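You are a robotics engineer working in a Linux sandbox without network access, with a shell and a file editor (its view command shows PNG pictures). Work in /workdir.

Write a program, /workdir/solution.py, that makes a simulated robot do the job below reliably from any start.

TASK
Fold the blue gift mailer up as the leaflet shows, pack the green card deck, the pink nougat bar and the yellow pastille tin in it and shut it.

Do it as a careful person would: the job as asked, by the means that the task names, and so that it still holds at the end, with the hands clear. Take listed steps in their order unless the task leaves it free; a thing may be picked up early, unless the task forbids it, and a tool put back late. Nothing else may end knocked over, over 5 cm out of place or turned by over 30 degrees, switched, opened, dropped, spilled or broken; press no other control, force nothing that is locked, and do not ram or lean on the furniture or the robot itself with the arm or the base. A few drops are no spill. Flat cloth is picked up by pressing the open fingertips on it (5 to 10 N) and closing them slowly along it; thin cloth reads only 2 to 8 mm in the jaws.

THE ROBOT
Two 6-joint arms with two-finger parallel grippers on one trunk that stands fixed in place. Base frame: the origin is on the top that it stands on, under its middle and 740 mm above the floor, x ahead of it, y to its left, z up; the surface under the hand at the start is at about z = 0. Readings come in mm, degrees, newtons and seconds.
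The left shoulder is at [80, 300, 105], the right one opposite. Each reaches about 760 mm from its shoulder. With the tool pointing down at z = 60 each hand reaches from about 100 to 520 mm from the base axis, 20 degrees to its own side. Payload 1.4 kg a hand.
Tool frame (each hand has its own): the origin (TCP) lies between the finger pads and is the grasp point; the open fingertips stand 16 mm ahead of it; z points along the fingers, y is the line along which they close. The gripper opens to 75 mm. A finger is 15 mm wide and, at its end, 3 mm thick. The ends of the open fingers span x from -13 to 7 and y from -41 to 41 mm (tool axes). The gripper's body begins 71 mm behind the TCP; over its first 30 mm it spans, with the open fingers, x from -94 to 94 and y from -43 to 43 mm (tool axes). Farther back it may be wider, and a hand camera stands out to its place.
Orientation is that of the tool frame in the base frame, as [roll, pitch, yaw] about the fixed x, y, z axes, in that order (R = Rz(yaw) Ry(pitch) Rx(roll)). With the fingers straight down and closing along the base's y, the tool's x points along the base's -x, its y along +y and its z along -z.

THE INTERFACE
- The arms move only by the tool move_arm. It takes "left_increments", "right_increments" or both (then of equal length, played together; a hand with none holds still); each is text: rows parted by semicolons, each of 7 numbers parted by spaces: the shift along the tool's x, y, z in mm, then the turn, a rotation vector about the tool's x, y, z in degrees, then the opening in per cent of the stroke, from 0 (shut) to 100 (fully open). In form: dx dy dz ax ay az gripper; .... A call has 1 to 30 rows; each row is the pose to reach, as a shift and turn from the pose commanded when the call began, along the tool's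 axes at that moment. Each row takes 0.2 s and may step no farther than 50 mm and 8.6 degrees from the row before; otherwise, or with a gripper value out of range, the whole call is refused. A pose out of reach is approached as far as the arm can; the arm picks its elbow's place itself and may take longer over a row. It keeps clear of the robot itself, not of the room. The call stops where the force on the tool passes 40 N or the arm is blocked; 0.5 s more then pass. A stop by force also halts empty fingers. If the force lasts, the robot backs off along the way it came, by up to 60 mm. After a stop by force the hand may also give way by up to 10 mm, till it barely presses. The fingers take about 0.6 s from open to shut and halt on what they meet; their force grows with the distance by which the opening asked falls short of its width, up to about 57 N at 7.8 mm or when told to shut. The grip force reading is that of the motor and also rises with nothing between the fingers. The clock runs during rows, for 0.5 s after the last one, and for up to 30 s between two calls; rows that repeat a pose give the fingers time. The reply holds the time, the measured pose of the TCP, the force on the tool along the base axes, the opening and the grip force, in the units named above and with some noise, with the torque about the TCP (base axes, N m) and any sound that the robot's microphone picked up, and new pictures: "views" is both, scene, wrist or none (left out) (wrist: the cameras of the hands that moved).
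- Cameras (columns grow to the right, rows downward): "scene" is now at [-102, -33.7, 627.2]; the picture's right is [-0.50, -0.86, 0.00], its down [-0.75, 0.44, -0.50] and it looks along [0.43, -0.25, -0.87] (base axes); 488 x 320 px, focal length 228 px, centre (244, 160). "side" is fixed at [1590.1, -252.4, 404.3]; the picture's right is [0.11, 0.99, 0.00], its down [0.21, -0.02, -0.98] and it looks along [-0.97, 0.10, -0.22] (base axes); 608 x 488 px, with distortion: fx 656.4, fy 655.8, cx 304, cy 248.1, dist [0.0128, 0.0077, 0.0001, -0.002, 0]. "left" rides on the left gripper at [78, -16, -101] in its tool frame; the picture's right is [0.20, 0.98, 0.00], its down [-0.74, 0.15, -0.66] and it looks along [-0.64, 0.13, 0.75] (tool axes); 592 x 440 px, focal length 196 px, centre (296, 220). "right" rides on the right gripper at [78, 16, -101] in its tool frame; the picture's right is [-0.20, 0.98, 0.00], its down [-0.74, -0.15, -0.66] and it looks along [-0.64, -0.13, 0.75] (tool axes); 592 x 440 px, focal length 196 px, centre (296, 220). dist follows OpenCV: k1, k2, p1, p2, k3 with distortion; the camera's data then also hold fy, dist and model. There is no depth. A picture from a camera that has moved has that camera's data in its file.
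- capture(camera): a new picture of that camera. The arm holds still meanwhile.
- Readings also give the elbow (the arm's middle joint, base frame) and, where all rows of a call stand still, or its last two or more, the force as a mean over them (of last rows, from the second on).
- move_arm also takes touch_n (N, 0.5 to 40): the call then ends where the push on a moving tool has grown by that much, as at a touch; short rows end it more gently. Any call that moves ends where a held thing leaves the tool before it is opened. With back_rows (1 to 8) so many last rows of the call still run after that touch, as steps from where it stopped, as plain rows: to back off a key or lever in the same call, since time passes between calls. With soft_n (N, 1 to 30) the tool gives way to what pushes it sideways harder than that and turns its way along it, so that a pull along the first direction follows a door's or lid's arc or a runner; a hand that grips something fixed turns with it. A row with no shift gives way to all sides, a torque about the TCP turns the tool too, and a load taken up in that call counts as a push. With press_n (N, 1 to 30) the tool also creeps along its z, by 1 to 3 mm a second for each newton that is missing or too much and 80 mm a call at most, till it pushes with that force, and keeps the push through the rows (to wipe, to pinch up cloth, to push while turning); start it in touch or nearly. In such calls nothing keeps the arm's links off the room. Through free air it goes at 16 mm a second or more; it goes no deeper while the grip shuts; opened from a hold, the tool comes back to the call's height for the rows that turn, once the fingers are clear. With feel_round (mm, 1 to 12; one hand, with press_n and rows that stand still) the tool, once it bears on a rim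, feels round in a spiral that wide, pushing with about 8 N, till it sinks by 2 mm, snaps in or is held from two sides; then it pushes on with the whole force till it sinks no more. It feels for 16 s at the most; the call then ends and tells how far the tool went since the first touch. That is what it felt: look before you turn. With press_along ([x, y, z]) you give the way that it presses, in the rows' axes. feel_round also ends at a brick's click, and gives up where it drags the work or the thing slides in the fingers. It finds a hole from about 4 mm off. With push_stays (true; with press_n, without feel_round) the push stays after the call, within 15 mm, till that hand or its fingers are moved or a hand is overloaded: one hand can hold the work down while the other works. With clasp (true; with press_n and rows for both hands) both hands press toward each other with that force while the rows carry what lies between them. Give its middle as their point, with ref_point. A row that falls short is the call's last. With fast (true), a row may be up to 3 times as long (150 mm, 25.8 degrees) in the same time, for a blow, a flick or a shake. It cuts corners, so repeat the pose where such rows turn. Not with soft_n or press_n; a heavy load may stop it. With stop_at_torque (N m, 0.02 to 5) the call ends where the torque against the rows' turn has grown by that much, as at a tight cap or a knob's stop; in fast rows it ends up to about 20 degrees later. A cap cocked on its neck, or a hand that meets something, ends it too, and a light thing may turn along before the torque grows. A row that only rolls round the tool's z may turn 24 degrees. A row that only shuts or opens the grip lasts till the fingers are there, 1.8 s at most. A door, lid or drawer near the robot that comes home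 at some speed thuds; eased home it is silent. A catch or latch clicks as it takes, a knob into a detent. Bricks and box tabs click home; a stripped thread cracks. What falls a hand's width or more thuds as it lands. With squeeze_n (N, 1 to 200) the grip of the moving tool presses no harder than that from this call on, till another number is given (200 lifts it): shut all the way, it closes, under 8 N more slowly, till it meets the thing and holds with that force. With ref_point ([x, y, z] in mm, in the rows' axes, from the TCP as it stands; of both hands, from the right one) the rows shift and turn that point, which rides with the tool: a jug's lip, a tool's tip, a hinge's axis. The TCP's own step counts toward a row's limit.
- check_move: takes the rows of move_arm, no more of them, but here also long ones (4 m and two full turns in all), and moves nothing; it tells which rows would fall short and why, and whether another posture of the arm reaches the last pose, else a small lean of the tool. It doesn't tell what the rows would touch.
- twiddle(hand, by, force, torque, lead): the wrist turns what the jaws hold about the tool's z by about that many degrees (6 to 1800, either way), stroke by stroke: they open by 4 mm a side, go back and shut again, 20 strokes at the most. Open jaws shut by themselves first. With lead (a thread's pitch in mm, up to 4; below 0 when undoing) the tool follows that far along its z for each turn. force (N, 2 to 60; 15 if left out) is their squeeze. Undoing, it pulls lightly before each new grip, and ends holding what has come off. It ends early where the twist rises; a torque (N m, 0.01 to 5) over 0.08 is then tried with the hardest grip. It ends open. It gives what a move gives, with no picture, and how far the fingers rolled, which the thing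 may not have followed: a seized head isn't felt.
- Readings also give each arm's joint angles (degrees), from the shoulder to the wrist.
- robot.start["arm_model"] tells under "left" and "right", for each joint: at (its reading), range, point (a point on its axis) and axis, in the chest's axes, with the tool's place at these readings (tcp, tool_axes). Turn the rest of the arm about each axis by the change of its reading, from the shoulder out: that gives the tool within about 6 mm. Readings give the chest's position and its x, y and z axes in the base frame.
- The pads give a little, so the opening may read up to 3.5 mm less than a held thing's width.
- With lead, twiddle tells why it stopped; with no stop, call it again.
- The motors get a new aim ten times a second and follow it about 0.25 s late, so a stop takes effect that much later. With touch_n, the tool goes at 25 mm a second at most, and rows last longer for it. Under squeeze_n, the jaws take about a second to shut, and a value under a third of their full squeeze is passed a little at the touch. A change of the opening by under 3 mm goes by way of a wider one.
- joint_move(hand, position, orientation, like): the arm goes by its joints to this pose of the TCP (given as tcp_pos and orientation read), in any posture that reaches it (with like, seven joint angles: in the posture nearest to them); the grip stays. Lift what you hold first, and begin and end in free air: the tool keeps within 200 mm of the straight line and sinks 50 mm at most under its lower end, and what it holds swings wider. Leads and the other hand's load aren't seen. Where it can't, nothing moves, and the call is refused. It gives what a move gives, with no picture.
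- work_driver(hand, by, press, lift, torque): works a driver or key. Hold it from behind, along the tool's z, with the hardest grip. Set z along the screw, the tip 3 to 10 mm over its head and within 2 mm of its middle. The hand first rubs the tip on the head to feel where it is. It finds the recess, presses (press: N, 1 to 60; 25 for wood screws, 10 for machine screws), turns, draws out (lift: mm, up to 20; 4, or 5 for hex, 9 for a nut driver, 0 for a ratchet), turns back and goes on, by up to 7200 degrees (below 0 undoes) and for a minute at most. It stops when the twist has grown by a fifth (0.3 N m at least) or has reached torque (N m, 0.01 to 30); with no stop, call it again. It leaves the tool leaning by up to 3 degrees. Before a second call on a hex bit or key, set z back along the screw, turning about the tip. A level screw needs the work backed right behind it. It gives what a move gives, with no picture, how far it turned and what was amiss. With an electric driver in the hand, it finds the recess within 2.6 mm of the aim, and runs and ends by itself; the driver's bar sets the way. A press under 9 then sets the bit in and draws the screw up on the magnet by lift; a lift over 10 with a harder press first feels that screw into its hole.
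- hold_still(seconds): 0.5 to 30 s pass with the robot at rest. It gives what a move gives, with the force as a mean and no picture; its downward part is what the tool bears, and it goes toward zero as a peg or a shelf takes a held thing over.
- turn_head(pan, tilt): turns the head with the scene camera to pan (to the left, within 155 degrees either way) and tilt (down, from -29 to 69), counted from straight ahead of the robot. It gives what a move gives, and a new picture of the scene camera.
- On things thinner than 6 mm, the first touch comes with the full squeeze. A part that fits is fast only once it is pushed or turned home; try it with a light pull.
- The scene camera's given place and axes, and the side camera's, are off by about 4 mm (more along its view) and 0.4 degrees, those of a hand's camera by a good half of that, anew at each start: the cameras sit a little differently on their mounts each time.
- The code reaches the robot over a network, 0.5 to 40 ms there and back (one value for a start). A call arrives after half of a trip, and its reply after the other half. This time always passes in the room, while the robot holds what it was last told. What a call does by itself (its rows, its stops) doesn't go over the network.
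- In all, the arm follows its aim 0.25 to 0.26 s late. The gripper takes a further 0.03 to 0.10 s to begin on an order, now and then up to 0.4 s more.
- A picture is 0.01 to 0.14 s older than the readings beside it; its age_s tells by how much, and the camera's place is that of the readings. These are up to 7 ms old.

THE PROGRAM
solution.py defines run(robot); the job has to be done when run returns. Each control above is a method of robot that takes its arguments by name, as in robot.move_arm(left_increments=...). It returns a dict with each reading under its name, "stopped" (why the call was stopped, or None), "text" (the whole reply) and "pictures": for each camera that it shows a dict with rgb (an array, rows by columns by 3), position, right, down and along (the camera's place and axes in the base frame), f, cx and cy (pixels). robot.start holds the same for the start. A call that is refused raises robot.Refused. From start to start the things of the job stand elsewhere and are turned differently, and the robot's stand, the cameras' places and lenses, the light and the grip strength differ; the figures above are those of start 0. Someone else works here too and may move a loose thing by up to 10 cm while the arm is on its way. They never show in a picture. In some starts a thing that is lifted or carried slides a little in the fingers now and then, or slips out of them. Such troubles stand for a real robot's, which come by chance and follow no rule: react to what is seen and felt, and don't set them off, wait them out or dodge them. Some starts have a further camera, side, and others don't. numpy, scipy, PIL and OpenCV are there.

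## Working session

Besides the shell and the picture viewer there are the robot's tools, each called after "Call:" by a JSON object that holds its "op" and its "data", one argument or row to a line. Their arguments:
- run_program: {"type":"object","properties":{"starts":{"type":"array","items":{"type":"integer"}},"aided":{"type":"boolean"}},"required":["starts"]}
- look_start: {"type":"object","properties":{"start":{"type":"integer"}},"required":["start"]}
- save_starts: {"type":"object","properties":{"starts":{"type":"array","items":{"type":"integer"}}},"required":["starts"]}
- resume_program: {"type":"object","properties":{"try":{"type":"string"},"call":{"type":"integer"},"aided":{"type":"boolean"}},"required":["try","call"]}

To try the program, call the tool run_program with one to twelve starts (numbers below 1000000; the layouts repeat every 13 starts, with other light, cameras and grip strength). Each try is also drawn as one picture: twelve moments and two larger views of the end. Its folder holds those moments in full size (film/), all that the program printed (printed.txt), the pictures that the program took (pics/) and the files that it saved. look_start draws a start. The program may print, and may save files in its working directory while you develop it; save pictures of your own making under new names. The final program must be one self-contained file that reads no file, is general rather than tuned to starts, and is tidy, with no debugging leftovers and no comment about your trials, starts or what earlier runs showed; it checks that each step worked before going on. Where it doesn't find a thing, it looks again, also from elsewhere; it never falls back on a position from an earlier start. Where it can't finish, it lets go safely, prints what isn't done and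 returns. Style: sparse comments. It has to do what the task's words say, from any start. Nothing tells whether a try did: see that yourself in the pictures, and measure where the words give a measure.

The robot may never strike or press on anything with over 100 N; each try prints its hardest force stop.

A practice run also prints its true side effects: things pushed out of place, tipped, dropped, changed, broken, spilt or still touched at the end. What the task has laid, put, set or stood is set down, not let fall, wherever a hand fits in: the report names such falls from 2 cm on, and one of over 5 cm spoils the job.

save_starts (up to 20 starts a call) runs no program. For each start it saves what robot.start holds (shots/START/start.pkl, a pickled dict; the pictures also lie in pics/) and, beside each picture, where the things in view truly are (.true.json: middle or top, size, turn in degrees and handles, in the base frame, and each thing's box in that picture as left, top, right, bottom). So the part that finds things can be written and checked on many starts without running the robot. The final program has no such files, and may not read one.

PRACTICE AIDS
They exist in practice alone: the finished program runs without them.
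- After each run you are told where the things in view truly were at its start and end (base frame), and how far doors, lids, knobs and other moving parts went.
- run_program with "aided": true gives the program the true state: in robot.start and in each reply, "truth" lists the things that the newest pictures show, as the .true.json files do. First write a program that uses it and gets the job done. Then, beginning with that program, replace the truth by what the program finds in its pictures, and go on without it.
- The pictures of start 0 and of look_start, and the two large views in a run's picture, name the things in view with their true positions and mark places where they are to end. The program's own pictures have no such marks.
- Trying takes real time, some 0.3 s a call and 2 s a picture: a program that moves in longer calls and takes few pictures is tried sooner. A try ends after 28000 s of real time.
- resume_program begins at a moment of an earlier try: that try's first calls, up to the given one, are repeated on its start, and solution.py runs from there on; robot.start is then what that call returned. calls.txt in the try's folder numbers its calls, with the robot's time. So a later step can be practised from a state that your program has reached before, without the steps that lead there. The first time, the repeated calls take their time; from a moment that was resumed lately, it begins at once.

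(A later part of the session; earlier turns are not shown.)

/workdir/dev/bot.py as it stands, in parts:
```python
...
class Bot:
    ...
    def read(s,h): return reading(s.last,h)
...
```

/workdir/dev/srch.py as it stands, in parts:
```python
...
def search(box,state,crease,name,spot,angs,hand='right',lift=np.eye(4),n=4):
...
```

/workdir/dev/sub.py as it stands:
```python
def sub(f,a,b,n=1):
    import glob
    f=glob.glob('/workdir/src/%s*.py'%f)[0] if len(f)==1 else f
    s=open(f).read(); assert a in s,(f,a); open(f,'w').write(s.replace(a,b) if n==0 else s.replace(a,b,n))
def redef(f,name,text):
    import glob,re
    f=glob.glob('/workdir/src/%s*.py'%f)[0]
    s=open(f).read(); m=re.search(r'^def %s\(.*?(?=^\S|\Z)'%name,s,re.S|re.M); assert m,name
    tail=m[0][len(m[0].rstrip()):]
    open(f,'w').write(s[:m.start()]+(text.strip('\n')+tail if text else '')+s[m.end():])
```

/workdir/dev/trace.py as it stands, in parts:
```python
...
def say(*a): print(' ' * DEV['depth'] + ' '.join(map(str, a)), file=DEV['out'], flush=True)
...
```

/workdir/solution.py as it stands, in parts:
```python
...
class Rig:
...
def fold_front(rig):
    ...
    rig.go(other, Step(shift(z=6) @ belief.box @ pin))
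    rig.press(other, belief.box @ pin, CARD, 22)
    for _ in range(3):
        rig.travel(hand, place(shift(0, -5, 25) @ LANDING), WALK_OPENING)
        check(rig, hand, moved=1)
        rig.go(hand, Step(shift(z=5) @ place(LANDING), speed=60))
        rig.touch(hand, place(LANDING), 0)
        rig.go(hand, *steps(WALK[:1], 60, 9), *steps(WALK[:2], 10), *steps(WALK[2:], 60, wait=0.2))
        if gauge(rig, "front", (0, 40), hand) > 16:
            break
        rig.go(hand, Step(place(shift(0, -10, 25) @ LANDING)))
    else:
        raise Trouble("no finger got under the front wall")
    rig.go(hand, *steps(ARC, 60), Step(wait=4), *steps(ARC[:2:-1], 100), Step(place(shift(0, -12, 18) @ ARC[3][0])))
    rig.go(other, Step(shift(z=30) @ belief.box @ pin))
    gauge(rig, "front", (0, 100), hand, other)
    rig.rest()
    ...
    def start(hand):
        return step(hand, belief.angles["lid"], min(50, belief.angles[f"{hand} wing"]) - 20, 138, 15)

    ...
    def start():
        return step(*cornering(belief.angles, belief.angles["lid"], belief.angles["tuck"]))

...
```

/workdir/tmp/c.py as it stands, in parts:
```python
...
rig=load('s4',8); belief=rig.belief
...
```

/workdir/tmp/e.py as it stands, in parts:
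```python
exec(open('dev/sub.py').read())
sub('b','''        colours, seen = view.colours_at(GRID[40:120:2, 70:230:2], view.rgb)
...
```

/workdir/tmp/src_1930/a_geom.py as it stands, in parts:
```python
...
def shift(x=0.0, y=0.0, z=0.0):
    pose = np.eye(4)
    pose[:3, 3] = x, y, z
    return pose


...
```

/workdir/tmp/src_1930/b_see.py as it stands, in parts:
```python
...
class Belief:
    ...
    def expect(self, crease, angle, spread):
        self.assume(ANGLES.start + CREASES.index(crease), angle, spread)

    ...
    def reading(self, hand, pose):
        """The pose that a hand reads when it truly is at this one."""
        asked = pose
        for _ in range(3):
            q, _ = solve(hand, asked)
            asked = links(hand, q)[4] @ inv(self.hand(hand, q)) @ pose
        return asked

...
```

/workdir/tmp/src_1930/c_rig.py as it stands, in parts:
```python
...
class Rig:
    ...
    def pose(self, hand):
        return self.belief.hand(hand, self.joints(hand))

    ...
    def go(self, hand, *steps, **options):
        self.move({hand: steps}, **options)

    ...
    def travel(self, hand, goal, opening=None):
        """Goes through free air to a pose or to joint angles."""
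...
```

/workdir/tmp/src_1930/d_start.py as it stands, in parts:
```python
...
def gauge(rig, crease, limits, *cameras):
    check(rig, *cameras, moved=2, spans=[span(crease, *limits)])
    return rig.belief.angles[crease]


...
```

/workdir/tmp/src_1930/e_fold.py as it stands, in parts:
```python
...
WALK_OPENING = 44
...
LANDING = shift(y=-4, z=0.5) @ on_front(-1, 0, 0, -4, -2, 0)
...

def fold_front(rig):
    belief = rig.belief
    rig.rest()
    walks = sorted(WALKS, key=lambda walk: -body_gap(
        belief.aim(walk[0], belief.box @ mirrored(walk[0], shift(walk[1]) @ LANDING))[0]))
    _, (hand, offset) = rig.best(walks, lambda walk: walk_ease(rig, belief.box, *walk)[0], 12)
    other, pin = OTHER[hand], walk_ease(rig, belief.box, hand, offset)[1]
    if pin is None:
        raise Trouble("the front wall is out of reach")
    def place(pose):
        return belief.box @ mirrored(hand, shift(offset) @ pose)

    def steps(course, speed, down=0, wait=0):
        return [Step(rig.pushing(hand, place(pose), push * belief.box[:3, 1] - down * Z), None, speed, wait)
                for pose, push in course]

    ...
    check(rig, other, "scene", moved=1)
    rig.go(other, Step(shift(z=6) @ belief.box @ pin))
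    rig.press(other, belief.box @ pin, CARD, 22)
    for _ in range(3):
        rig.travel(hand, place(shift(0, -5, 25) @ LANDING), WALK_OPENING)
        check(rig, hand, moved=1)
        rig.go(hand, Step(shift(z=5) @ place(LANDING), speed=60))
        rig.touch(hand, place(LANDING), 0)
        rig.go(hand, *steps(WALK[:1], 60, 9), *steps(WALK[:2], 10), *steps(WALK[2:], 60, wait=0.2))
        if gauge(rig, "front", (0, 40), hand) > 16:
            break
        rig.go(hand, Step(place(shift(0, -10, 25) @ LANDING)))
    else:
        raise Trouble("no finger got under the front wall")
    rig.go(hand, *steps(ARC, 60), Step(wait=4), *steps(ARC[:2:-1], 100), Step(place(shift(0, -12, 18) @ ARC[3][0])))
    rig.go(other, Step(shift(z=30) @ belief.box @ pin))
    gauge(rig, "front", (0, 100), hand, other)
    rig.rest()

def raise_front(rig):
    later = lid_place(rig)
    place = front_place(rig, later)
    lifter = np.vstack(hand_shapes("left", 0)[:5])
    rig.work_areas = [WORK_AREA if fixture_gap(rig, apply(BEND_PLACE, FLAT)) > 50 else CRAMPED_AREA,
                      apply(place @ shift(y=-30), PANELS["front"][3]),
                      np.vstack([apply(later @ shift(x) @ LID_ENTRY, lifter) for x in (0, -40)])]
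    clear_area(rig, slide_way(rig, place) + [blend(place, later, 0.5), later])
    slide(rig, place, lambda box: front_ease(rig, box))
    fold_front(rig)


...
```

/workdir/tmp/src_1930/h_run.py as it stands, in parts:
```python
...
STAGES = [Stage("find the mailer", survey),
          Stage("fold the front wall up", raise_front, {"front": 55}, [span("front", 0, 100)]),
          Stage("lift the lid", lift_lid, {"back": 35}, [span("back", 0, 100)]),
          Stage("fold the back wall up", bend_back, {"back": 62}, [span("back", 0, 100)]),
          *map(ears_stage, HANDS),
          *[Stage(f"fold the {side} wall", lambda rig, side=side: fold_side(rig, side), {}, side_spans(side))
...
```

View /workdir/tmp/a.png

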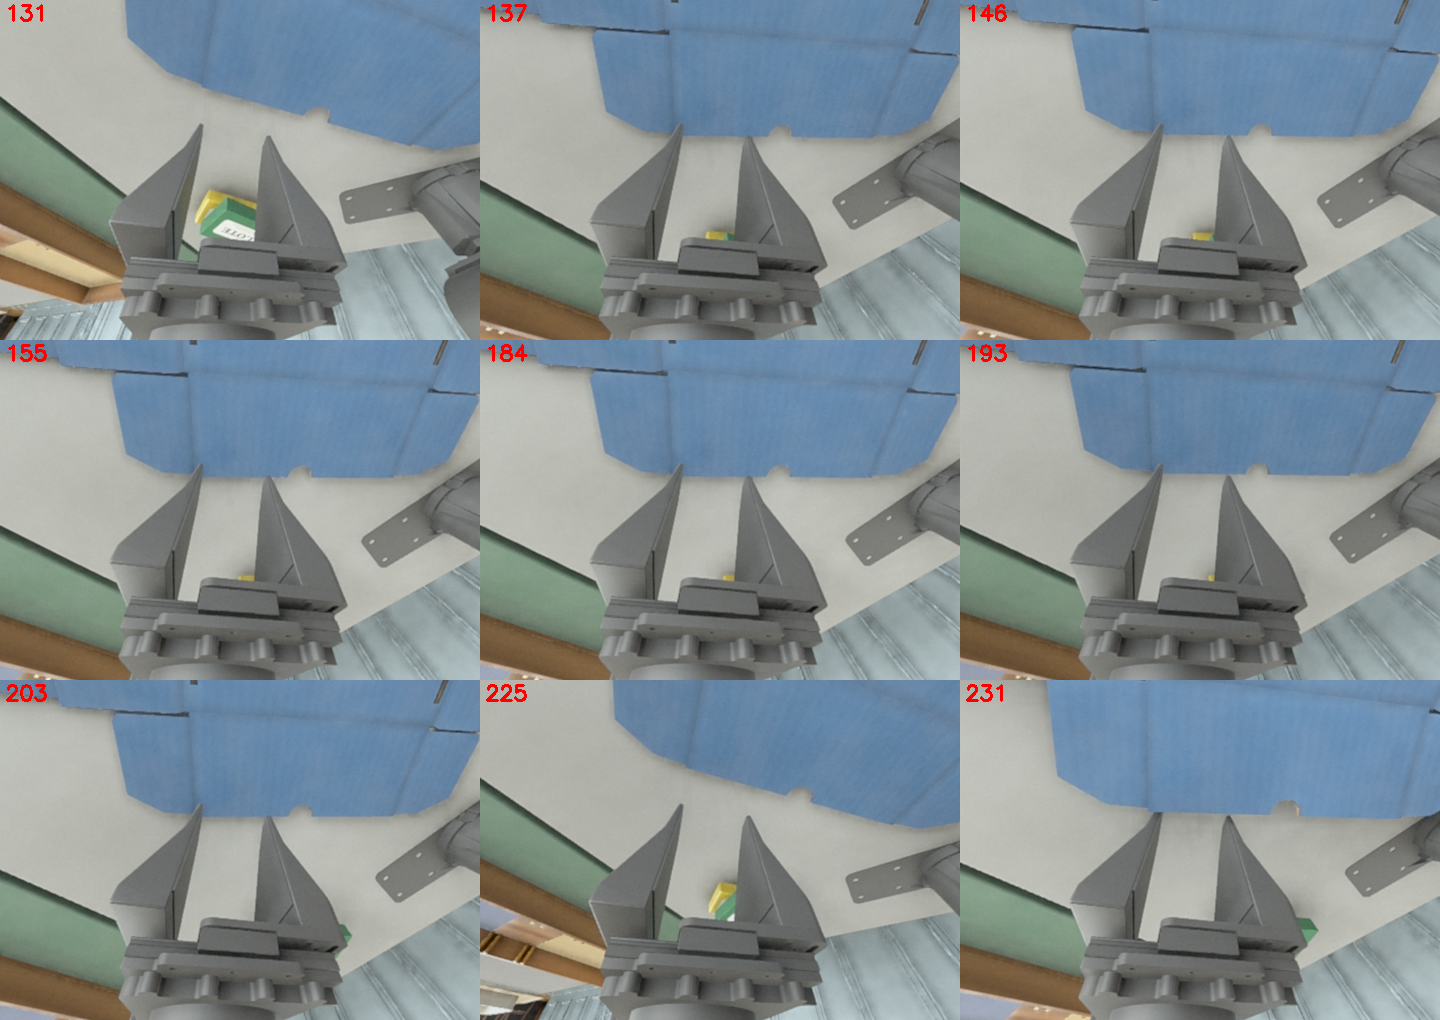

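```bash
cd /workdir; for r in 087_start128 087_start140 087_start119 087_start122; do echo $r; grep -v '^ *fit' runs/$r/out.txt | grep -B5 -A1 '> gauge front (0,40)' | grep -v '^--' | cut -c1-110 | head -21; done; sed -n '/    def pushing/,/    def travel/p' src/c_rig.py | head -120 | sed -n '/def pushing/,/^$/p;/def touch/,/^$/p'; sed -n '/    def touch/,/^$/p' src/c_rig.py
```

```text
087_start128
 m 89 t215 l d[0 0 0] F[-1 -1  1] o43.8 | 293 319 2 -134 0
 m 91 t216 l d[-1  0  1] F[0 0 1] o43.8 | 293 319 2 -134 0
 m 92 t217 l d[1 0 3] F[0 3 9] o43.5 | 293 319 2 -134 0
 m 93 t224 l d[0 0 0] F[-1 -1  0] o43.8 | 296 318 2 -135 0
 m 94 t225 l d[0 1 0] F[ 1  0 -1] o43.8 | 296 318 2 -135 0
 > gauge front (0,40) left call 94 t225
 < gauge -1.2
 m 97 t228 l d[0 0 0] F[0 1 0] o43.8 | 296 318 2 -135 0
 m 99 t229 l d[-1  0  0] F[-1 -2  1] o43.8 | 296 318 2 -135 0
 m 100 t230 l d[1 0 2] F[-1  0  7] o43.5 | 296 318 2 -135 0
 m 101 t237 l d[0 0 0] F[ 0  0 -2] o43.8 | 297 318 2 -136 0
 m 102 t238 l d[-1  0 -1] F[0 2 0] o43.8 | 297 318 2 -136 0
 > gauge front (0,40) left call 102 t238
 < gauge -0.9
 m 107 t242 l d[ 0 -1  1] F[-1  2  0] o43.8 | 297 318 2 -136 0
 m 108 t243 l d[ 0 -1  1] F[0 2 8] o43.5 | 297 318 2 -136 0
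 m 109 t244 l d[ 0 -1  4] F[ 0  2 13] o43.5 | 297 318 2 -136 0
 m 110 t250 l d[-5  7 -4] F[-2  0 -3] o43.8 | 301 316 3 -138 1 F11
 m 111 t252 l d[-4  9 -5] F[ 0  4 -3] o43.8 | 302 316 6 -138 5 F14 B5
 > gauge front (0,40) left call 111 t252
 < gauge 24.2
087_start140
 m 102 t230 l d[ 0  0 -1] F[2 1 0] o43.6 | 291 266 2 -148 0
 m 104 t231 l d[ 0 -1  0] F[0 0 0] o43.6 | 291 266 2 -148 0
 m 105 t232 l d[ 1 -2  3] F[1 2 8] o43.6 | 291 266 2 -148 0
 m 106 t239 l d[1 1 0] F[ 0 -1  0] o43.6 | 294 264 2 -149 0
 m 107 t240 l d[ 0 -1 -1] F[1 1 0] o43.6 | 294 264 2 -149 0
 > gauge front (0,40) left call 107 t240
 < gauge -0.7
 m 110 t242 l d[-1  0  1] F[0 1 0] o43.6 | 294 264 2 -149 0
 m 112 t244 l d[ 0 -2  2] F[-1  0  0] o43.6 | 294 264 2 -149 0
 m 113 t244 l d[ 1 -2  2] F[0 2 8] o43.6 | 294 264 2 -149 0
 m 114 t251 l d[-3  9 -5] F[-1  0 -3] o43.6 | 297 262 3 -151 1 F11
 m 115 t252 l d[-3 10 -7] F[ 0  4 -1] o43.6 | 298 262 6 -152 5 F14 B5
 > gauge front (0,40) left call 115 t252
 < gauge 26.3
087_start119
 m 89 t212 l d[2 1 0] F[1 1 0] o44.1 | 260 149 2 -66 0
 m 91 t213 l d[1 0 0] F[0 0 1] o44.1 | 260 149 2 -66 0
 m 92 t214 l d[2 2 3] F[-2  2 14] o44.1 | 260 149 2 -66 0
 m 93 t220 l d[-8 -7 -4] F[-1 -2 -3] o44.1 | 263 152 2 -67 1 F12
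 m 94 t222 l d[-8 -6 -5] F[-2 -1 -3] o44.1 | 263 152 4 -68 3 F21 B2
 > gauge front (0,40) left call 94 t222
 < gauge 27.5
087_start122
 m 149 t538 r d[-1  0  0] F[-1  0  1] o43.9 | 305 -71 2 -113 0
 m 151 t539 r d[ 0 -1  0] F[0 0 1] o43.9 | 305 -71 2 -113 0
 m 152 t540 r d[3 0 4] F[-1  0 13] o43.8 | 305 -71 2 -113 0
 m 153 t547 r d[-11   6  -5] F[-3  3 -1] o43.9 | 307 -73 2 -111 1 F12
 m 154 t548 r d[-10   3  -6] F[-4  0 -4] o43.9 | 307 -74 3 -111 1 F25
 > gauge front (0,40) right call 154 t548
 < gauge 29.3
    def pushing(self, hand, pose, force):
        """The pose to ask of the soft arm so that it stays at a pose while it exerts a force."""
        q = self.belief.aim(hand, pose)[0]
        return self.belief.hand(hand, q + self.give(hand, q, force))

    def touch(self, hand, pose, level):
        """Lowers the fingertips from just above a pose onto a surface at a known level. Returns the pose on it."""
        idle, tips = self.force(hand)[2], cuboid((-5, 5), np.array([-1, 1]) * (self.width(hand) / 2 + 1.5), (0,))
        pose = shift(z=level - apply(pose, tips)[:, 2].min()) @ pose
        for depth in range(0, 21, 3):
            self.go(hand, Step(self.pushing(hand, shift(z=-depth) @ pose, -8 * Z), speed=40))
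            if self.force(hand)[2] - idle > 5 and (self.pose(hand) - self.goal(hand))[2, 3] > 2:
                break
        else:
            raise Trouble(f"the {hand} hand feels nothing under it")
        q, sunk = self.joints(hand), level - (1.8 if self.width(hand) > 5 else 0.5)
        self.belief.learn(hand, lambda e: apply(self.belief.hand(hand, q, e), tips)[:, 2].min() - sunk, 0.4)
        return pose

    def touch(self, hand, pose, level):
        """Lowers the fingertips from just above a pose onto a surface at a known level. Returns the pose on it."""
        idle, tips = self.force(hand)[2], cuboid((-5, 5), np.array([-1, 1]) * (self.width(hand) / 2 + 1.5), (0,))
        pose = shift(z=level - apply(pose, tips)[:, 2].min()) @ pose
        for depth in range(0, 21, 3):
            self.go(hand, Step(self.pushing(hand, shift(z=-depth) @ pose, -8 * Z), speed=40))
            if self.force(hand)[2] - idle > 5 and (self.pose(hand) - self.goal(hand))[2, 3] > 2:
                break
        else:
            raise Trouble(f"the {hand} hand feels nothing under it")
        q, sunk = self.joints(hand), level - (1.8 if self.width(hand) > 5 else 0.5)
        self.belief.learn(hand, lambda e: apply(self.belief.hand(hand, q, e), tips)[:, 2].min() - sunk, 0.4)
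        return pose
```

```bash
cd /workdir; cat > dev/walk.py <<'E'
import sys,re,pickle,numpy as np
for d in sys.argv[1:]:
    try: ls=[l.strip() for l in open(d+'/out.txt') if not l.strip().startswith('fit')]
    except: continue
    out=[]
    for i,s in enumerate(ls):
        if s.startswith('> gauge front (0,40)') and ls[i-3].startswith('m '):
            F=re.search(r'd\[(.*?)\] F\[(.*?)\]',ls[i-3]); g=[x for x in ls[i:i+6] if x.startswith('< gauge')]
            D=np.array(re.search(r'd\[(.*?)\]',ls[i-2])[1].split(),int)
            out.append('%s dz%s F%s lag%d %s |'%(s.split()[4][0],F[1].split()[2],F[2].split()[2],np.hypot(*D[:2]),'OK' if g and float(g[0].split()[2])>16 else 'miss'))
    if out: print(d[5:],'L%d'%(int(d.split('start')[1])%13),*out)
E
python dev/walk.py runs/08[0-7]_start*; for d in runs/088_start*; do echo -n "${d:14} "; awk '{print $4}' $d/calls.txt | head -0; done
```

```text
081_start41 L2 r dz5 F6 lag14 OK |
081_start42 L3 r dz5 F8 lag16 OK |
081_start49 L10 r dz6 F10 lag13 OK |
083_start52 L0 r dz5 F9 lag12 OK |
083_start55 L3 l dz4 F18 lag14 OK |
083_start57 L5 r dz4 F11 lag11 OK |
083_start58 L6 l dz4 F16 lag12 OK |
083_start59 L7 r dz3 F11 lag10 OK |
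083_start60 L8 r dz5 F12 lag11 OK |
083_start63 L11 l dz3 F10 lag0 miss | l dz4 F17 lag8 OK |
083_start64 L12 r dz4 F13 lag13 OK |
084_start65 L0 r dz3 F11 lag11 OK |
084_start67 L2 l dz4 F13 lag11 OK |
084_start68 L3 r dz5 F10 lag14 OK |
084_start69 L4 l dz3 F8 lag12 OK |
084_start70 L5 r dz4 F13 lag11 OK |
084_start71 L6 r dz5 F12 lag13 OK |
084_start72 L7 r dz4 F13 lag10 OK |
084_start73 L8 r dz4 F11 lag12 OK |
084_start74 L9 r dz5 F9 lag14 OK |
084_start76 L11 l dz3 F12 lag1 miss | l dz5 F15 lag1 miss | l dz4 F20 lag9 OK |
085_start77 L12 r dz4 F14 lag12 OK |
085_start79 L1 l dz3 F13 lag12 OK |
085_start81 L3 r dz5 F8 lag13 OK |
085_start82 L4 l dz3 F10 lag10 OK |
085_start83 L5 r dz4 F16 lag13 OK |
085_start84 L6 r dz5 F10 lag13 OK |
085_start85 L7 r dz3 F6 lag11 OK |
085_start86 L8 r dz5 F12 lag14 OK |
085_start87 L9 l dz4 F17 lag13 OK |
085_start88 L10 l dz3 F15 lag2 miss | l dz3 F7 lag2 miss | l dz3 F8 lag2 miss | l dz2 F10 lag9 OK |
085_start89 L11 l dz3 F12 lag1 miss | l dz2 F6 lag9 OK |
086_start101 L10 l dz3 F11 lag0 miss | l dz2 F8 lag0 miss | l dz4 F17 lag10 OK |
086_start102 L11 l dz3 F6 lag1 miss | l dz5 F14 lag9 OK |
086_start106 L2 l dz2 F6 lag11 OK |
086_start108 L4 l dz3 F13 lag10 OK |
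086_start90 L12 r dz5 F8 lag14 OK |
086_start91 L0 r dz3 F10 lag11 OK |
086_start92 L1 l dz3 F17 lag13 OK |
086_start93 L2 l dz2 F11 lag12 OK |
086_start94 L3 r dz3 F9 lag12 OK |
086_start95 L4 l dz3 F8 lag9 OK |
087_start117 L0 r dz5 F12 lag13 OK |
087_start118 L1 l dz3 F7 lag11 OK |
087_start119 L2 l dz3 F14 lag10 OK |
087_start120 L3 r dz5 F8 lag13 OK |
087_start121 L4 l dz4 F16 lag10 OK |
087_start122 L5 r dz4 F13 lag12 OK |
087_start126 L9 r dz5 F8 lag15 OK |
087_start127 L10 l dz3 F11 lag9 OK |
087_start128 L11 l dz3 F9 lag0 miss | l dz2 F7 lag0 miss | l dz4 F13 lag8 OK |
087_start131 L1 l dz3 F11 lag12 OK |
087_start134 L4 l dz2 F11 lag10 OK |
087_start140 L10 l dz3 F8 lag1 miss | l dz2 F8 lag9 OK |
141 142 143 144 145 146 147 148 149 150 151 152 
```

```bash
cd /workdir; python - <<'E'
exec(open('dev/sub.py').read())
sub('e','''    for _ in range(3):
        rig.travel(hand, place(shift(0, -5, 25) @ LANDING), WALK_OPENING)''','''    for firmness in (1, 1.3, 1.45):
        walk = [(pose, push * firmness) for pose, push in WALK]
        rig.travel(hand, place(shift(0, -5, 25) @ LANDING), WALK_OPENING)''')
sub('e','''*steps(WALK[:1], 60, 9), *steps(WALK[:2], 10), *steps(WALK[2:], 60, wait=0.2))''','''*steps(walk[:1], 60, 9), *steps(walk[:2], 10), *steps(walk[2:], 60, wait=0.2))''')
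E
cat > tmp/x_walk.py <<'E'
WALK=[(p,f*1.3) for p,f in WALK]
STAGES[1]=STAGES[1]._replace(work=lambda rig: fold_front(rig))
E
grep -h '> fold_front' runs/087_start128/out.txt runs/086_start101/out.txt runs/085_start88/out.txt runs/087_start140/out.txt; n=$(grep -h '> fold_front' runs/087_start128/out.txt | head -1 | awk '{print $4}'); ./mk 1 1 087_start128 at=$n x=tmp/x_walk.py moves=1 tries=1
```

```text
> fold_front call 79 t191
> fold_front call 94 t238
> fold_front call 92 t204
> fold_front call 135 t277
> fold_front call 92 t207
resume at call 79
```

Call:
{"op": "resume_program", "data": {
  "try": "087_start128",
  "call": 79,
  "aided": true
}}

```text
start 128: the program ran to its end; ended at 265 s after 33 calls; force stops 0; side effects: none; picture: runs/089_start128/film.png
truly, at the start (base frame, mm): blue gift mailer middle [185.0, 198.0, 2.0], turned -91.0 degrees; green card deck middle [435.0, 529.0, 8.0], turned 139.0 degrees; blue gift mailer inside top [189.0, 198.0, 3.0], turned -91.0 degrees; pink nougat bar middle [271.0, -62.0, 8.0], turned -112.0 degrees; yellow pastille tin middle [122.0, -116.0, 8.0], turned 124.0 degrees; blue gift mailer left lid wing middle [367.0, 303.0, 2.0], turned to 0.0 degrees (shut 90.0, open 0.0); blue gift mailer lid middle [365.0, 194.0, 2.0], turned to -0.0 degrees (shut 90.0, open 0.0); mailer leaflet middle [428.0, -171.0, 133.0], turned -91.0 degrees; blue gift mailer tuck flap middle [450.0, 192.0, 2.0], turned to -0.0 degrees (shut 90.0, open 0.0); blue gift mailer left back ear middle [277.0, 310.0, 2.0], turned to 0.0 degrees (shut 90.0, open 0.0); blue gift mailer back wall middle [276.0, 196.0, 2.0], turned to -0.0 degrees (shut 90.0, open 0.0); blue gift mailer left outer wall middle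 [188.0, 328.0, 2.0], turned to -0.0 degrees (shut 90.0, open 0.0); blue gift mailer right lid wing middle [362.0, 85.0, 2.0], turned to 0.0 degrees (shut 90.0, open 0.0); blue gift mailer left wall top middle [189.0, 368.0, 2.0], turned to 0.0 degrees (shut 90.0, open 0.0); blue gift mailer left inner wall middle [190.0, 407.0, 2.0], turned to 0.0 degrees (shut 90.0, open 0.0); blue gift mailer right back ear middle [272.0, 82.0, 2.0], turned to 0.0 degrees (shut 90.0, open 0.0)
truly, at the end (base frame, mm): blue gift mailer middle [304.0, 310.0, 2.0], turned -141.0 degrees; green card deck middle [19.0, 525.0, 8.0], turned 60.0 degrees; blue gift mailer inside top [306.0, 307.0, 3.0], turned -141.0 degrees; pink nougat bar middle [246.0, -327.0, 8.0], turned 180.0 degrees; yellow pastille tin middle [119.0, 508.0, 8.0], turned -150.0 degrees; blue gift mailer front wall middle [264.0, 359.0, 36.0], turned to 74.8 degrees (shut 90.0, open 0.0); blue gift mailer right front ear middle [176.0, 287.0, 35.0], turned to 0.0 degrees (shut 90.0, open 0.0); blue gift mailer left front ear middle [352.0, 431.0, 35.0], turned to 0.0 degrees (shut 90.0, open 0.0); blue gift mailer right outer wall middle [203.0, 228.0, 2.0], turned to 0.0 degrees (shut 90.0, open 0.0); blue gift mailer left outer wall middle [405.0, 392.0, 2.0], turned to 0.1 degrees (shut 90.0, open 0.0); blue gift mailer back wall middle [361.0, 240.0, 2.0], turned to 0.0 degrees (shut 90.0, open 0.0); blue gift mailer right wall top middle [172.0, 203.0, 2.0], turned to 0.0 degrees (shut 90.0, open 0.0); blue gift mailer left wall top middle [436.0, 417.0, 2.0], turned to -0.2 degrees (shut 90.0, open 0.0); blue gift mailer right back ear middle [272.0, 169.0, 2.0], turned to 0.1 degrees (shut 90.0, open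 0.0); blue gift mailer left back ear middle [449.0, 313.0, 2.0], turned to 0.4 degrees (shut 90.0, open 0.0); blue gift mailer right inner wall middle [142.0, 178.0, 2.0], turned to 0.0 degrees (shut 90.0, open 0.0)
truly, parts that move: blue gift mailer left lid wing turns from 90 (shut) to 0 (open) degrees: 0 at the start, 0 to 0.1 on the way, 0.1 at the end; blue gift mailer lid turns from 90 (shut) to 0 (open) degrees: -0 at the start, -0.1 to -0 on the way, -0 at the end; blue gift mailer tuck flap turns from 90 (shut) to 0 (open) degrees: -0 at the start, -0 to 0.2 on the way, 0.2 at the end; blue gift mailer left back ear turns from 90 (shut) to 0 (open) degrees: 0 at the start, 0 to 0.4 on the way, 0.4 at the end; blue gift mailer back wall turns from 90 (shut) to 0 (open) degrees: -0 at the start, -0 to 5.6 on the way, 0 at the end; blue gift mailer left outer wall turns from 90 (shut) to 0 (open) degrees: -0 at the start, -0 to 0.6 on the way, 0.1 at the end; blue gift mailer right lid wing turns from 90 (shut) to 0 (open) degrees: 0 at the start, 0 to 0.1 on the way, 0 at the end; blue gift mailer left wall top turns from 90 (shut) to 0 (open) degrees: 0 at the start, -0.2 to 0 on the way, -0.2 at the end
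```

```bash
cd /workdir; python dev/walk.py runs/089_start128; grep -v '^ *fit' runs/089_start128/out.txt | cut -c1-120 | head -40
```

```text
089_start128 L11 l dz3 F9 lag0 miss | l dz4 F18 lag12 OK |
== 1 fold the front wall up
> fold_front call 79 t191
 m 80 t193 l d[0 0 0] F[ 1 -1  1] o0.0 | 292 317 2 -134 0
 m 81 t199 r d[1 0 0] F[0 0 1] o0.0 | 292 317 2 -134 0
 m 82 t205 r d[2 1 2] F[1 0 1] o0.0 | 292 317 2 -134 0
 m 85 t207 r d[ 1 -1  2] F[-1 -3  1] o0.0 | 292 317 2 -134 0
 m 86 t208 r d[ 1 16 21] F[-4 -5 10] o0.0 | 293 318 2 -133 0
 m 87 t210 r d[ 9 48 49] F[-2 -4 20] o0.0 | 293 318 2 -133 0
 m 88 t211 r d[15 60 56] F[ 1  1 23] o0.0 | 293 318 2 -133 0
 m 89 t215 l d[-1 -1  1] F[ 0 -1  0] o43.8 | 293 318 2 -133 0
 m 91 t217 l d[-1  0  0] F[ 0 -1  0] o43.8 | 293 318 2 -133 0
 m 92 t218 l d[1 0 3] F[-1 -1  9] o43.8 | 293 318 2 -133 0
 m 93 t224 l d[0 0 0] F[-1 -2  0] o43.8 | 297 317 2 -136 0
 m 94 t226 l d[-1  0  0] F[1 0 0] o43.8 | 297 317 2 -136 0
 > gauge front (0,40) left call 94 t226
 < gauge -0.5
 m 96 t228 l d[ 0 -1  0] F[1 2 0] o43.8 | 297 317 2 -136 0
 m 97 t228 l d[-1 -1 -1] F[0 1 0] o43.8 | 297 317 2 -136 0
 m 99 t230 l d[-1  0  0] F[0 1 1] o43.8 | 297 317 2 -136 0
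 m 100 t231 l d[1 0 2] F[-2 -2  8] o43.8 | 297 317 2 -136 0
 m 101 t231 l d[1 0 4] F[-1  3 18] o43.5 | 297 317 2 -136 0
 m 102 t238 l d[-4 12 -8] F[-3  5 -3] o43.8 | 303 314 3 -139 2 F12 B2
 m 103 t239 l d[-4 13 -8] F[ 0  6 -2] o43.8 | 304 314 7 -139 6 F18 B6
 > gauge front (0,40) left call 103 t239
 < gauge 22.1
 m 106 t249 l d[-6  4 -1] F[-2  2  2] o43.8 | 308 313 2 -142 0 F132 B0
 m 107 t253 l d[-1 -1  0] F[0 0 0] o43.8 | 308 313 2 -142 0 F75
 m 108 t255 r d[-1  0 -2] F[-1 -2  0] o0.0 | 304 310 2 -141 0
 > gauge front (0,100) left right call 108 t255
 < gauge 75.0
 m 111 t259 l d[ 1 -1  0] F[2 0 3] o43.8 | 304 310 2 -141 0
 m 112 t265 r d[1 1 2] F[-1  1 -1] o0.0 | 304 310 2 -141 0
== done 1 call 112 t265 cpu5
ALL DONE
end t264.6 {} box [ 304.   310.5 -140.5] err [0.  0.5 0.5] z2 t0 F 75/75
items ([19.0, 525.0, 8.0], 60.0, 0) ([246.0, -327.0, 8.0], 180.0, 0) ([119.0, 508.0, 8.0], -150.0, 0)
```

```bash
cd /workdir; python - <<'E'
exec(open('dev/sub.py').read())
sub('e','''    for firmness in (1, 1.3, 1.45):
        walk = [(pose, push * firmness) for pose, push in WALK]
''','''    for follow in (0, 1, 1):
''')
sub('e','''        rig.go(hand, *steps(walk[:1], 60, 9), *steps(walk[:2], 10), *steps(walk[2:], 60, wait=0.2))
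''','''        rig.go(hand, *steps(WALK[:1], 60, 9 + 5 * follow))
        # Where the blank gives way, the soft arm rides up over its edge unless the walk follows it.
        advance = (inv(belief.box) @ (rig.pose(hand) - place(WALK[0][0])))[1, 3]
        walk = [(shift(y=follow * np.clip(advance, 0, 6)) @ pose, push) for pose, push in WALK]
        rig.go(hand, *steps(walk[:2], 10), *steps(walk[2:], 60, wait=0.2))
''')
s=open('src/e_fold.py').read(); s=s[s.index('def fold_front'):s.index('def raise_front')]
s=s.replace('in (0, 1, 1)','in (1, 1)').replace("        walk = [","        say('ADV',np.round((inv(belief.box) @ (rig.pose(hand) - place(WALK[0][0])))[:3, 3],1))\n        walk = [")
s=s.replace("        rig.go(hand, *steps(walk[:2], 10), *steps(walk[2:], 60, wait=0.2))\n","""        for i in (0,1):
            rig.go(hand, *steps(walk[i:i+1], 10)); say('ADV',np.round((inv(belief.box) @ (rig.pose(hand) - place(WALK[i][0])))[:3, 3],1))
        rig.go(hand, *steps(walk[2:], 60, wait=0.2))
""").replace('            break','            rig.belief.expect("front",70,1); return')
open('tmp/x_walk.py','w').write('\ndef say(*a): print(*a)\n'+s+'STAGES[1]=STAGES[1]._replace(work=lambda rig: fold_front(rig))\n')
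E
./mk 1 1 087_start128 at=79 x=tmp/x_walk.py moves=1 tries=1; grep -n 'def say\|def print\|^print' dev/trace.py
```

```text
resume at call 79
7:def say(*a): print(' ' * DEV['depth'] + ' '.join(map(str, a)), file=DEV['out'], flush=True)
```

Call:
{"op": "resume_program", "data": {
  "try": "087_start128",
  "call": 79,
  "aided": true
}}

```text
start 128: the program ran to its end; ended at 242 s after 30 calls; force stops 0; side effects: gift box is still touched; gift box front is still touched; picture: runs/090_start128/film.png
truly, at the start (base frame, mm): blue gift mailer middle [185.0, 198.0, 2.0], turned -91.0 degrees; green card deck middle [435.0, 529.0, 8.0], turned 139.0 degrees; blue gift mailer inside top [189.0, 198.0, 3.0], turned -91.0 degrees; pink nougat bar middle [271.0, -62.0, 8.0], turned -112.0 degrees; yellow pastille tin middle [122.0, -116.0, 8.0], turned 124.0 degrees; blue gift mailer left lid wing middle [367.0, 303.0, 2.0], turned to 0.0 degrees (shut 90.0, open 0.0); blue gift mailer lid middle [365.0, 194.0, 2.0], turned to -0.0 degrees (shut 90.0, open 0.0); mailer leaflet middle [428.0, -171.0, 133.0], turned -91.0 degrees; blue gift mailer tuck flap middle [450.0, 192.0, 2.0], turned to -0.0 degrees (shut 90.0, open 0.0); blue gift mailer left back ear middle [277.0, 310.0, 2.0], turned to 0.0 degrees (shut 90.0, open 0.0); blue gift mailer back wall middle [276.0, 196.0, 2.0], turned to -0.0 degrees (shut 90.0, open 0.0); blue gift mailer left outer wall middle [188.0, 328.0, 2.0], turned to -0.0 degrees (shut 90.0, open 0.0); blue gift mailer right lid wing middle [362.0, 85.0, 2.0], turned to 0.0 degrees (shut 90.0, open 0.0); blue gift mailer left wall top middle [189.0, 368.0, 2.0], turned to 0.0 degrees (shut 90.0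, open 0.0); blue gift mailer left inner wall middle [190.0, 407.0, 2.0], turned to 0.0 degrees (shut 90.0, open 0.0); blue gift mailer right back ear middle [272.0, 82.0, 2.0], turned to 0.0 degrees (shut 90.0, open 0.0)
truly, at the end (base frame, mm): blue gift mailer middle [299.0, 317.0, 6.0], turned -137.0 degrees; green card deck middle [19.0, 525.0, 8.0], turned 60.0 degrees; blue gift mailer inside top [302.0, 314.0, 8.0], turned -137.0 degrees; pink nougat bar middle [246.0, -327.0, 8.0], turned 180.0 degrees; yellow pastille tin middle [119.0, 508.0, 8.0], turned -150.0 degrees; blue gift mailer back wall middle [361.0, 251.0, 2.0], turned to 5.3 degrees (shut 90.0, open 0.0); blue gift mailer left front ear middle [322.0, 458.0, 23.0], turned to 0.1 degrees (shut 90.0, open 0.0); blue gift mailer front wall middle [238.0, 381.0, 23.0], turned to 13.2 degrees (shut 90.0, open 0.0); blue gift mailer right back ear middle [277.0, 174.0, 2.0], turned to 0.1 degrees (shut 90.0, open 0.0); blue gift mailer right outer wall middle [204.0, 227.0, 7.0], turned to 1.0 degrees (shut 90.0, open 0.0); blue gift mailer right wall top middle [175.0, 200.0, 8.0], turned to 0.0 degrees (shut 90.0, open 0.0); blue gift mailer lid middle [422.0, 186.0, 2.0], turned to -0.0 degrees (shut 90.0, open 0.0); blue gift mailer right lid wing middle [342.0, 112.0, 2.0], turned to 0.0 degrees (shut 90.0, open 0.0); blue gift mailer right front ear middle [156.0, 301.0, 22.0], turned to 0.0 degrees (shut 90.0, open 0.0); blue gift mailer left outer wall middle [393.0, 406.0, 7.0], turned to 0.6 degrees (shut 90.0, open 0.0); blue gift mailer left back ear middle [443.0, 330.0, 2.0], turned to 0.2 degrees (shut 90.0, open 0.0)
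truly, parts that move: blue gift mailer left lid wing turns from 90 (shut) to 0 (open) degrees: 0 at the start, 0 to 0 on the way, 0 at the end; blue gift mailer lid turns from 90 (shut) to 0 (open) degrees: -0 at the start, -0 to -0 on the way, -0 at the end; blue gift mailer tuck flap turns from 90 (shut) to 0 (open) degrees: -0 at the start, -0 to 0.2 on the way, 0.2 at the end; blue gift mailer left back ear turns from 90 (shut) to 0 (open) degrees: 0 at the start, 0 to 0.2 on the way, 0.2 at the end; blue gift mailer back wall turns from 90 (shut) to 0 (open) degrees: -0 at the start, -0 to 5.3 on the way, 5.3 at the end; blue gift mailer left outer wall turns from 90 (shut) to 0 (open) degrees: -0 at the start, -0 to 0.6 on the way, 0.6 at the end; blue gift mailer right lid wing turns from 90 (shut) to 0 (open) degrees: 0 at the start, 0 to 0 on the way, 0 at the end; blue gift mailer left wall top turns from 90 (shut) to 0 (open) degrees: 0 at the start, -0.1 to 0 on the way, -0.1 at the end
```

```bash
cd /workdir; d=$(ls -d runs/* | tail -1); grep -v '^ *fit' $d/out.txt | cut -c1-120 | sed -n '9,40p'; grep ADV $d/printed.txt
```

```text
 m 88 t211 r d[14 57 54] F[ 0 -3 22] o0.0 | 293 318 2 -133 0
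 m 89 t215 l d[ 0 -1  0] F[1 0 0] o43.8 | 293 318 2 -133 0
 m 91 t216 l d[-1  1  1] F[0 2 1] o43.8 | 293 318 2 -133 0
 m 92 t217 l d[1 0 3] F[-2 -2  7] o43.5 | 293 318 2 -133 0
 m 93 t218 l d[-6 11  0] F[-4  5  8] o43.5 | 293 318 2 -133 0
 ADV [ 5.  -1.5 -0.7]
 m 94 t220 l d[-12   9  -3] F[-4  2  0] o43.8 | 293 318 2 -134 0
 ADV [3.6 3.5 1.2]
 m 95 t221 l d[-11   9  -4] F[-3  2 -1] o43.5 | 294 318 2 -134 0 F2
 ADV [3.  3.9 0.3]
 m 96 t227 l d[-1  0 -1] F[0 2 0] o43.8 | 295 318 2 -135 0
 > gauge front (0,40) left call 96 t227
 < gauge -1.1
 m 98 t228 l d[0 0 0] F[1 2 0] o43.8 | 295 318 2 -135 0
 m 99 t229 l d[0 0 0] F[0 1 1] o43.8 | 295 318 2 -135 0
 m 101 t231 l d[-1  0  0] F[0 0 1] o43.8 | 295 318 2 -135 0
 m 102 t232 l d[1 0 2] F[-1  2  8] o43.5 | 295 318 2 -135 0
 m 103 t232 l d[ 1 -1  4] F[-2  2 18] o43.5 | 295 318 2 -135 0
 m 104 t233 l d[-8 14  0] F[-7  7 16] o43.5 | 295 318 2 -135 0
 ADV [ 4.5 -4.9 -1. ]
 m 105 t235 l d[-10  10  -4] F[-4  1 -1] o43.8 | 296 317 2 -135 0
 ADV [2.5 3.9 0.4]
 m 106 t236 l d[-10   9  -5] F[-3  3 -1] o43.8 | 296 317 2 -135 0
 ADV [ 2.7  4.  -0.5]
 m 107 t242 l d[-6 10 -7] F[-2  2 -3] o43.8 | 299 317 6 -137 5 F13 B5
 > gauge front (0,40) left call 107 t242
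 < gauge 17.4
== done 1 call 109 t242 cpu4
ALL DONE
end t241.6 {} box [ 299.1  317.3 -137.6] err [ 0.1  0.3 -0.6] z6 t5 F 70/13 B -0/5
items ([19.0, 525.0, 8.0], 60.0, 0) ([119.0, 508.0, 8.0], -150.0, 0) ([246.0, -327.0, 8.0], 180.0, 0)
```

```bash
cd /workdir; python - <<'E'
exec(open('dev/sub.py').read())
sub('e','''    for follow in (0, 1, 1):
''','''    for drop in (0, 1.2, 2):
        walk = [(shift(z=-drop) @ pose, push) for pose, push in WALK]
''')
s=open('src/e_fold.py').read()
a=s.index('        rig.go(hand, *steps(WALK[:1], 60, 9 + 5'); b=s.index('        if gauge(rig, "front", (0, 40)')
sub('e',s[a:b],'''        rig.go(hand, *steps(walk[:1], 60, 9), *steps(walk[:2], 10), *steps(walk[2:], 60, wait=0.2))
''')
s=open('src/e_fold.py').read(); s=s[s.index('def fold_front'):s.index('def raise_front')]
s=s.replace('in (0, 1.2, 2)','in (1.2, 2)').replace('            break','            rig.belief.expect("front",70,1); return')
open('tmp/x_walk.py','w').write('\n'+s+'STAGES[1]=STAGES[1]._replace(work=lambda rig: fold_front(rig))\n')
E
./mk 1 1 087_start128 at=79 x=tmp/x_walk.py moves=1 tries=1
```

```text
resume at call 79
```

Call:
{"op": "resume_program", "data": {
  "try": "087_start128",
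  "call": 79,
  "aided": true
}}

```text
start 128: the program ran to its end; ended at 225 s after 17 calls; force stops 0; side effects: gift box is still touched; gift box front is still touched; picture: runs/091_start128/film.png
truly, at the start (base frame, mm): blue gift mailer middle [185.0, 198.0, 2.0], turned -91.0 degrees; green card deck middle [435.0, 529.0, 8.0], turned 139.0 degrees; blue gift mailer inside top [189.0, 198.0, 3.0], turned -91.0 degrees; pink nougat bar middle [271.0, -62.0, 8.0], turned -112.0 degrees; yellow pastille tin middle [122.0, -116.0, 8.0], turned 124.0 degrees; blue gift mailer left lid wing middle [367.0, 303.0, 2.0], turned to 0.0 degrees (shut 90.0, open 0.0); blue gift mailer lid middle [365.0, 194.0, 2.0], turned to -0.0 degrees (shut 90.0, open 0.0); mailer leaflet middle [428.0, -171.0, 133.0], turned -91.0 degrees; blue gift mailer tuck flap middle [450.0, 192.0, 2.0], turned to -0.0 degrees (shut 90.0, open 0.0); blue gift mailer left back ear middle [277.0, 310.0, 2.0], turned to 0.0 degrees (shut 90.0, open 0.0); blue gift mailer back wall middle [276.0, 196.0, 2.0], turned to -0.0 degrees (shut 90.0, open 0.0); blue gift mailer left outer wall middle [188.0, 328.0, 2.0], turned to -0.0 degrees (shut 90.0, open 0.0); blue gift mailer right lid wing middle [362.0, 85.0, 2.0], turned to 0.0 degrees (shut 90.0, open 0.0); blue gift mailer left wall top middle [189.0, 368.0, 2.0], turned to 0.0 degrees (shut 90.0, open 0.0); blue gift mailer left inner wall middle [190.0, 407.0, 2.0], turned to 0.0 degrees (shut 90.0, open 0.0); blue gift mailer right back ear middle [272.0, 82.0, 2.0], turned to 0.0 degrees (shut 90.0, open 0.0)
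truly, at the end (base frame, mm): blue gift mailer middle [297.0, 317.0, 6.0], turned -136.0 degrees; green card deck middle [19.0, 525.0, 8.0], turned 60.0 degrees; blue gift mailer inside top [300.0, 314.0, 7.0], turned -136.0 degrees; pink nougat bar middle [246.0, -327.0, 8.0], turned 180.0 degrees; yellow pastille tin middle [119.0, 508.0, 8.0], turned -150.0 degrees; blue gift mailer back wall middle [360.0, 253.0, 2.0], turned to 4.6 degrees (shut 90.0, open 0.0); blue gift mailer left front ear middle [318.0, 459.0, 21.0], turned to 0.0 degrees (shut 90.0, open 0.0); blue gift mailer front wall middle [235.0, 380.0, 22.0], turned to 13.9 degrees (shut 90.0, open 0.0); blue gift mailer right back ear middle [278.0, 174.0, 2.0], turned to 0.1 degrees (shut 90.0, open 0.0); blue gift mailer right outer wall middle [204.0, 226.0, 6.0], turned to 0.9 degrees (shut 90.0, open 0.0); blue gift mailer right wall top middle [176.0, 198.0, 7.0], turned to 0.0 degrees (shut 90.0, open 0.0); blue gift mailer lid middle [422.0, 189.0, 2.0], turned to -0.0 degrees (shut 90.0, open 0.0); blue gift mailer right lid wing middle [344.0, 113.0, 2.0], turned to 0.0 degrees (shut 90.0, open 0.0); blue gift mailer right front ear middle [155.0, 300.0, 21.0], turned to 0.1 degrees (shut 90.0, open 0.0); blue gift mailer left outer wall middle [390.0, 408.0, 6.0], turned to 0.5 degrees (shut 90.0, open 0.0); blue gift mailer left back ear middle [441.0, 333.0, 2.0], turned to 0.2 degrees (shut 90.0, open 0.0)
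truly, parts that move: blue gift mailer left lid wing turns from 90 (shut) to 0 (open) degrees: 0 at the start, 0 to 0 on the way, 0 at the end; blue gift mailer lid turns from 90 (shut) to 0 (open) degrees: -0 at the start, -0 to -0 on the way, -0 at the end; blue gift mailer tuck flap turns from 90 (shut) to 0 (open) degrees: -0 at the start, -0 to 0.2 on the way, 0.2 at the end; blue gift mailer left back ear turns from 90 (shut) to 0 (open) degrees: 0 at the start, 0 to 0.2 on the way, 0.2 at the end; blue gift mailer back wall turns from 90 (shut) to 0 (open) degrees: -0 at the start, -0 to 4.6 on the way, 4.6 at the end; blue gift mailer left outer wall turns from 90 (shut) to 0 (open) degrees: -0 at the start, -0 to 0.5 on the way, 0.5 at the end; blue gift mailer right lid wing turns from 90 (shut) to 0 (open) degrees: 0 at the start, 0 to 0 on the way, 0 at the end; blue gift mailer left wall top turns from 90 (shut) to 0 (open) degrees: 0 at the start, -0.1 to 0 on the way, -0.1 at the end
```

```bash
cd /workdir; d=$(ls -d runs/* | tail -1); grep -v '^ *fit' $d/out.txt | cut -c1-120 | sed -n '9,40p'
```

```text
 m 88 t211 r d[15 59 56] F[-1 -4 23] o0.0 | 293 318 2 -133 0
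 m 89 t215 l d[0 0 0] F[ 0 -2  0] o43.8 | 293 318 2 -133 0
 m 91 t216 l d[-1  1  1] F[0 1 1] o43.8 | 293 318 2 -133 0
 m 92 t217 l d[1 0 3] F[-2  0  8] o43.5 | 293 318 2 -133 0
 m 93 t224 l d[-6  7 -5] F[-2  2 -2] o43.8 | 296 318 3 -135 1 F10
 m 94 t225 l d[-6  9 -6] F[-1  3 -3] o43.8 | 297 317 6 -136 5 F14 B5
 > gauge front (0,40) left call 94 t225
 < gauge 17.1
== done 1 call 96 t225 cpu4
ALL DONE
end t225.1 {} box [ 297.1  317.6 -136.4] err [ 0.1  0.6 -0.4] z6 t5 F 70/14 B -0/5
items ([19.0, 525.0, 8.0], 60.0, 0) ([119.0, 508.0, 8.0], -150.0, 0) ([246.0, -327.0, 8.0], 180.0, 0)
```

```bash
cd /workdir; python - <<'E'
exec(open('dev/sub.py').read())
sub('e','''(0, 40), hand) > 16:''','''(0, 40), hand) > 12:''')
E
./mk final; python - <<'E'
import ast,re,tokenize,collections,builtins
s=open('solution.py').read(); t=ast.parse(s)
used=collections.Counter()
for n in ast.walk(t):
    if isinstance(n,ast.Name) and isinstance(n.ctx,ast.Load): used[n.id]+=1
    if isinstance(n,ast.Attribute) and isinstance(n.ctx,ast.Load): used[n.attr]+=1
defined=set()
for n in ast.walk(t):
    if isinstance(n,(ast.FunctionDef,ast.ClassDef)):
        defined.add(n.name)
        if not used[n.name] and n.name not in('run','__init__'): print('unused def',n.name)
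    if isinstance(n,ast.Name) and isinstance(n.ctx,ast.Store):
        defined.add(n.id)
        if not used[n.id] and n.id!='_': print('unused name',n.id,n.lineno)
    if isinstance(n,ast.Attribute) and isinstance(n.ctx,ast.Store) and not used[n.attr]: print('unused attr',n.attr)
    if isinstance(n,ast.alias):
        defined.add(n.asname or n.name)
        if not used[n.asname or n.name]: print('unused import',n.name)
    if isinstance(n,ast.arg): defined.add(n.arg)
    if isinstance(n,ast.ExceptHandler) and n.name: defined.add(n.name)
    if isinstance(n,ast.FunctionDef):
        L={x.id for x in ast.walk(n) if isinstance(x,ast.Name) and isinstance(x.ctx,ast.Load)}
        for a in n.args.args:
            if a.arg not in L and a.arg!='self': print('unused arg',n.name,a.arg)
        for x in ast.walk(n):
            if isinstance(x,ast.Name) and isinstance(x.ctx,ast.Store) and x.id not in L and x.id!='_': print('unused local',n.name,x.id)
        if n.end_lineno-n.lineno>42: print('long',n.name,n.end_lineno-n.lineno)
for n in ast.walk(t):
    if isinstance(n,ast.Name) and n.id not in defined and not hasattr(builtins,n.id): print('undefined',n.id)
names=[n.name for n in t.body if isinstance(n,(ast.FunctionDef,ast.ClassDef))]
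print('dups',[k for k,v in collections.Counter(names).items() if v>1])
for k in tokenize.generate_tokens(open('solution.py').readline):
    if k.type==tokenize.COMMENT and '-----' not in k.string: print(k.start[0],k.string)
print([i+1 for i,l in enumerate(s.split('\n')) if len(l)>120 or l!=l.rstrip()])
E
head -8 solution.py; grep -n 'time\.' solution.py; diff solution.py tmp/solution_088.py
```

```text
unused def wrap
dups []
92 # Sections of a finger: z, least x and thickness.
94 # Spheres on the right hand and wrist, and the bars that the robot keeps them off: upper arm, foot and mast.
101 # Link, place and radius of the spheres that the robot keeps off the other arm's; the last four are on the fingers.
576 # Hue range, least saturation and least brightness of each item's colour.
641 # The leaflet's face in a frame under the middle of its lower edge, with y to its back.
687 # A goal is a pose, reached on a straight line, or six joint angles, or None to stay.
1445 # Poses and pushes by which the fingertips lift the wall's edge by friction, in turns, and then fold the wall.
1820 # Ways to fold each right ear: the mailer's place, and the hand's azimuth, lean and spin at the start, middle and end.
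1831 # The right hand astride a rolled wall, so deep that its palm bears on the wall's top.
1986 # The lid has to lean back a little, or the rising side wall catches on its wing.
2047 # A wall that lies flat again has been pressed down by an ear that stands out over it.
2214 # The left hand backing the mailer with a fingertip.
2290 # Flaps bent no farther than needed press on the walls from inside, which keeps the lid shut.
2459 # A stage is done when its creases have their least angles. Its spans tell how a mishap may leave them.
[]
"""Folds the blue gift mailer, packs the deck, the nougat bar and the tin in it and shuts it.

Lengths are in mm, angles in degrees and poses are 4 x 4 matrices. A hand's pose is that of the
point between its fingertips. The mailer's frame lies under the middle of its base, with x towards
its right wall and y towards its lid.
"""
import contextlib
import itertools
781:        time.sleep(PICTURE_AGE)
1534,1535c1534
<     for drop in (0, 1.2, 2):
<         walk = [(shift(z=-drop) @ pose, push) for pose, push in WALK]
---
>     for _ in range(3):
1540,1541c1539,1540
<         rig.go(hand, *steps(walk[:1], 60, 9), *steps(walk[:2], 10), *steps(walk[2:], 60, wait=0.2))
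<         if gauge(rig, "front", (0, 40), hand) > 12:
---
>         rig.go(hand, *steps(WALK[:1], 60, 9), *steps(WALK[:2], 10), *steps(WALK[2:], 60, wait=0.2))
>         if gauge(rig, "front", (0, 40), hand) > 16:
```

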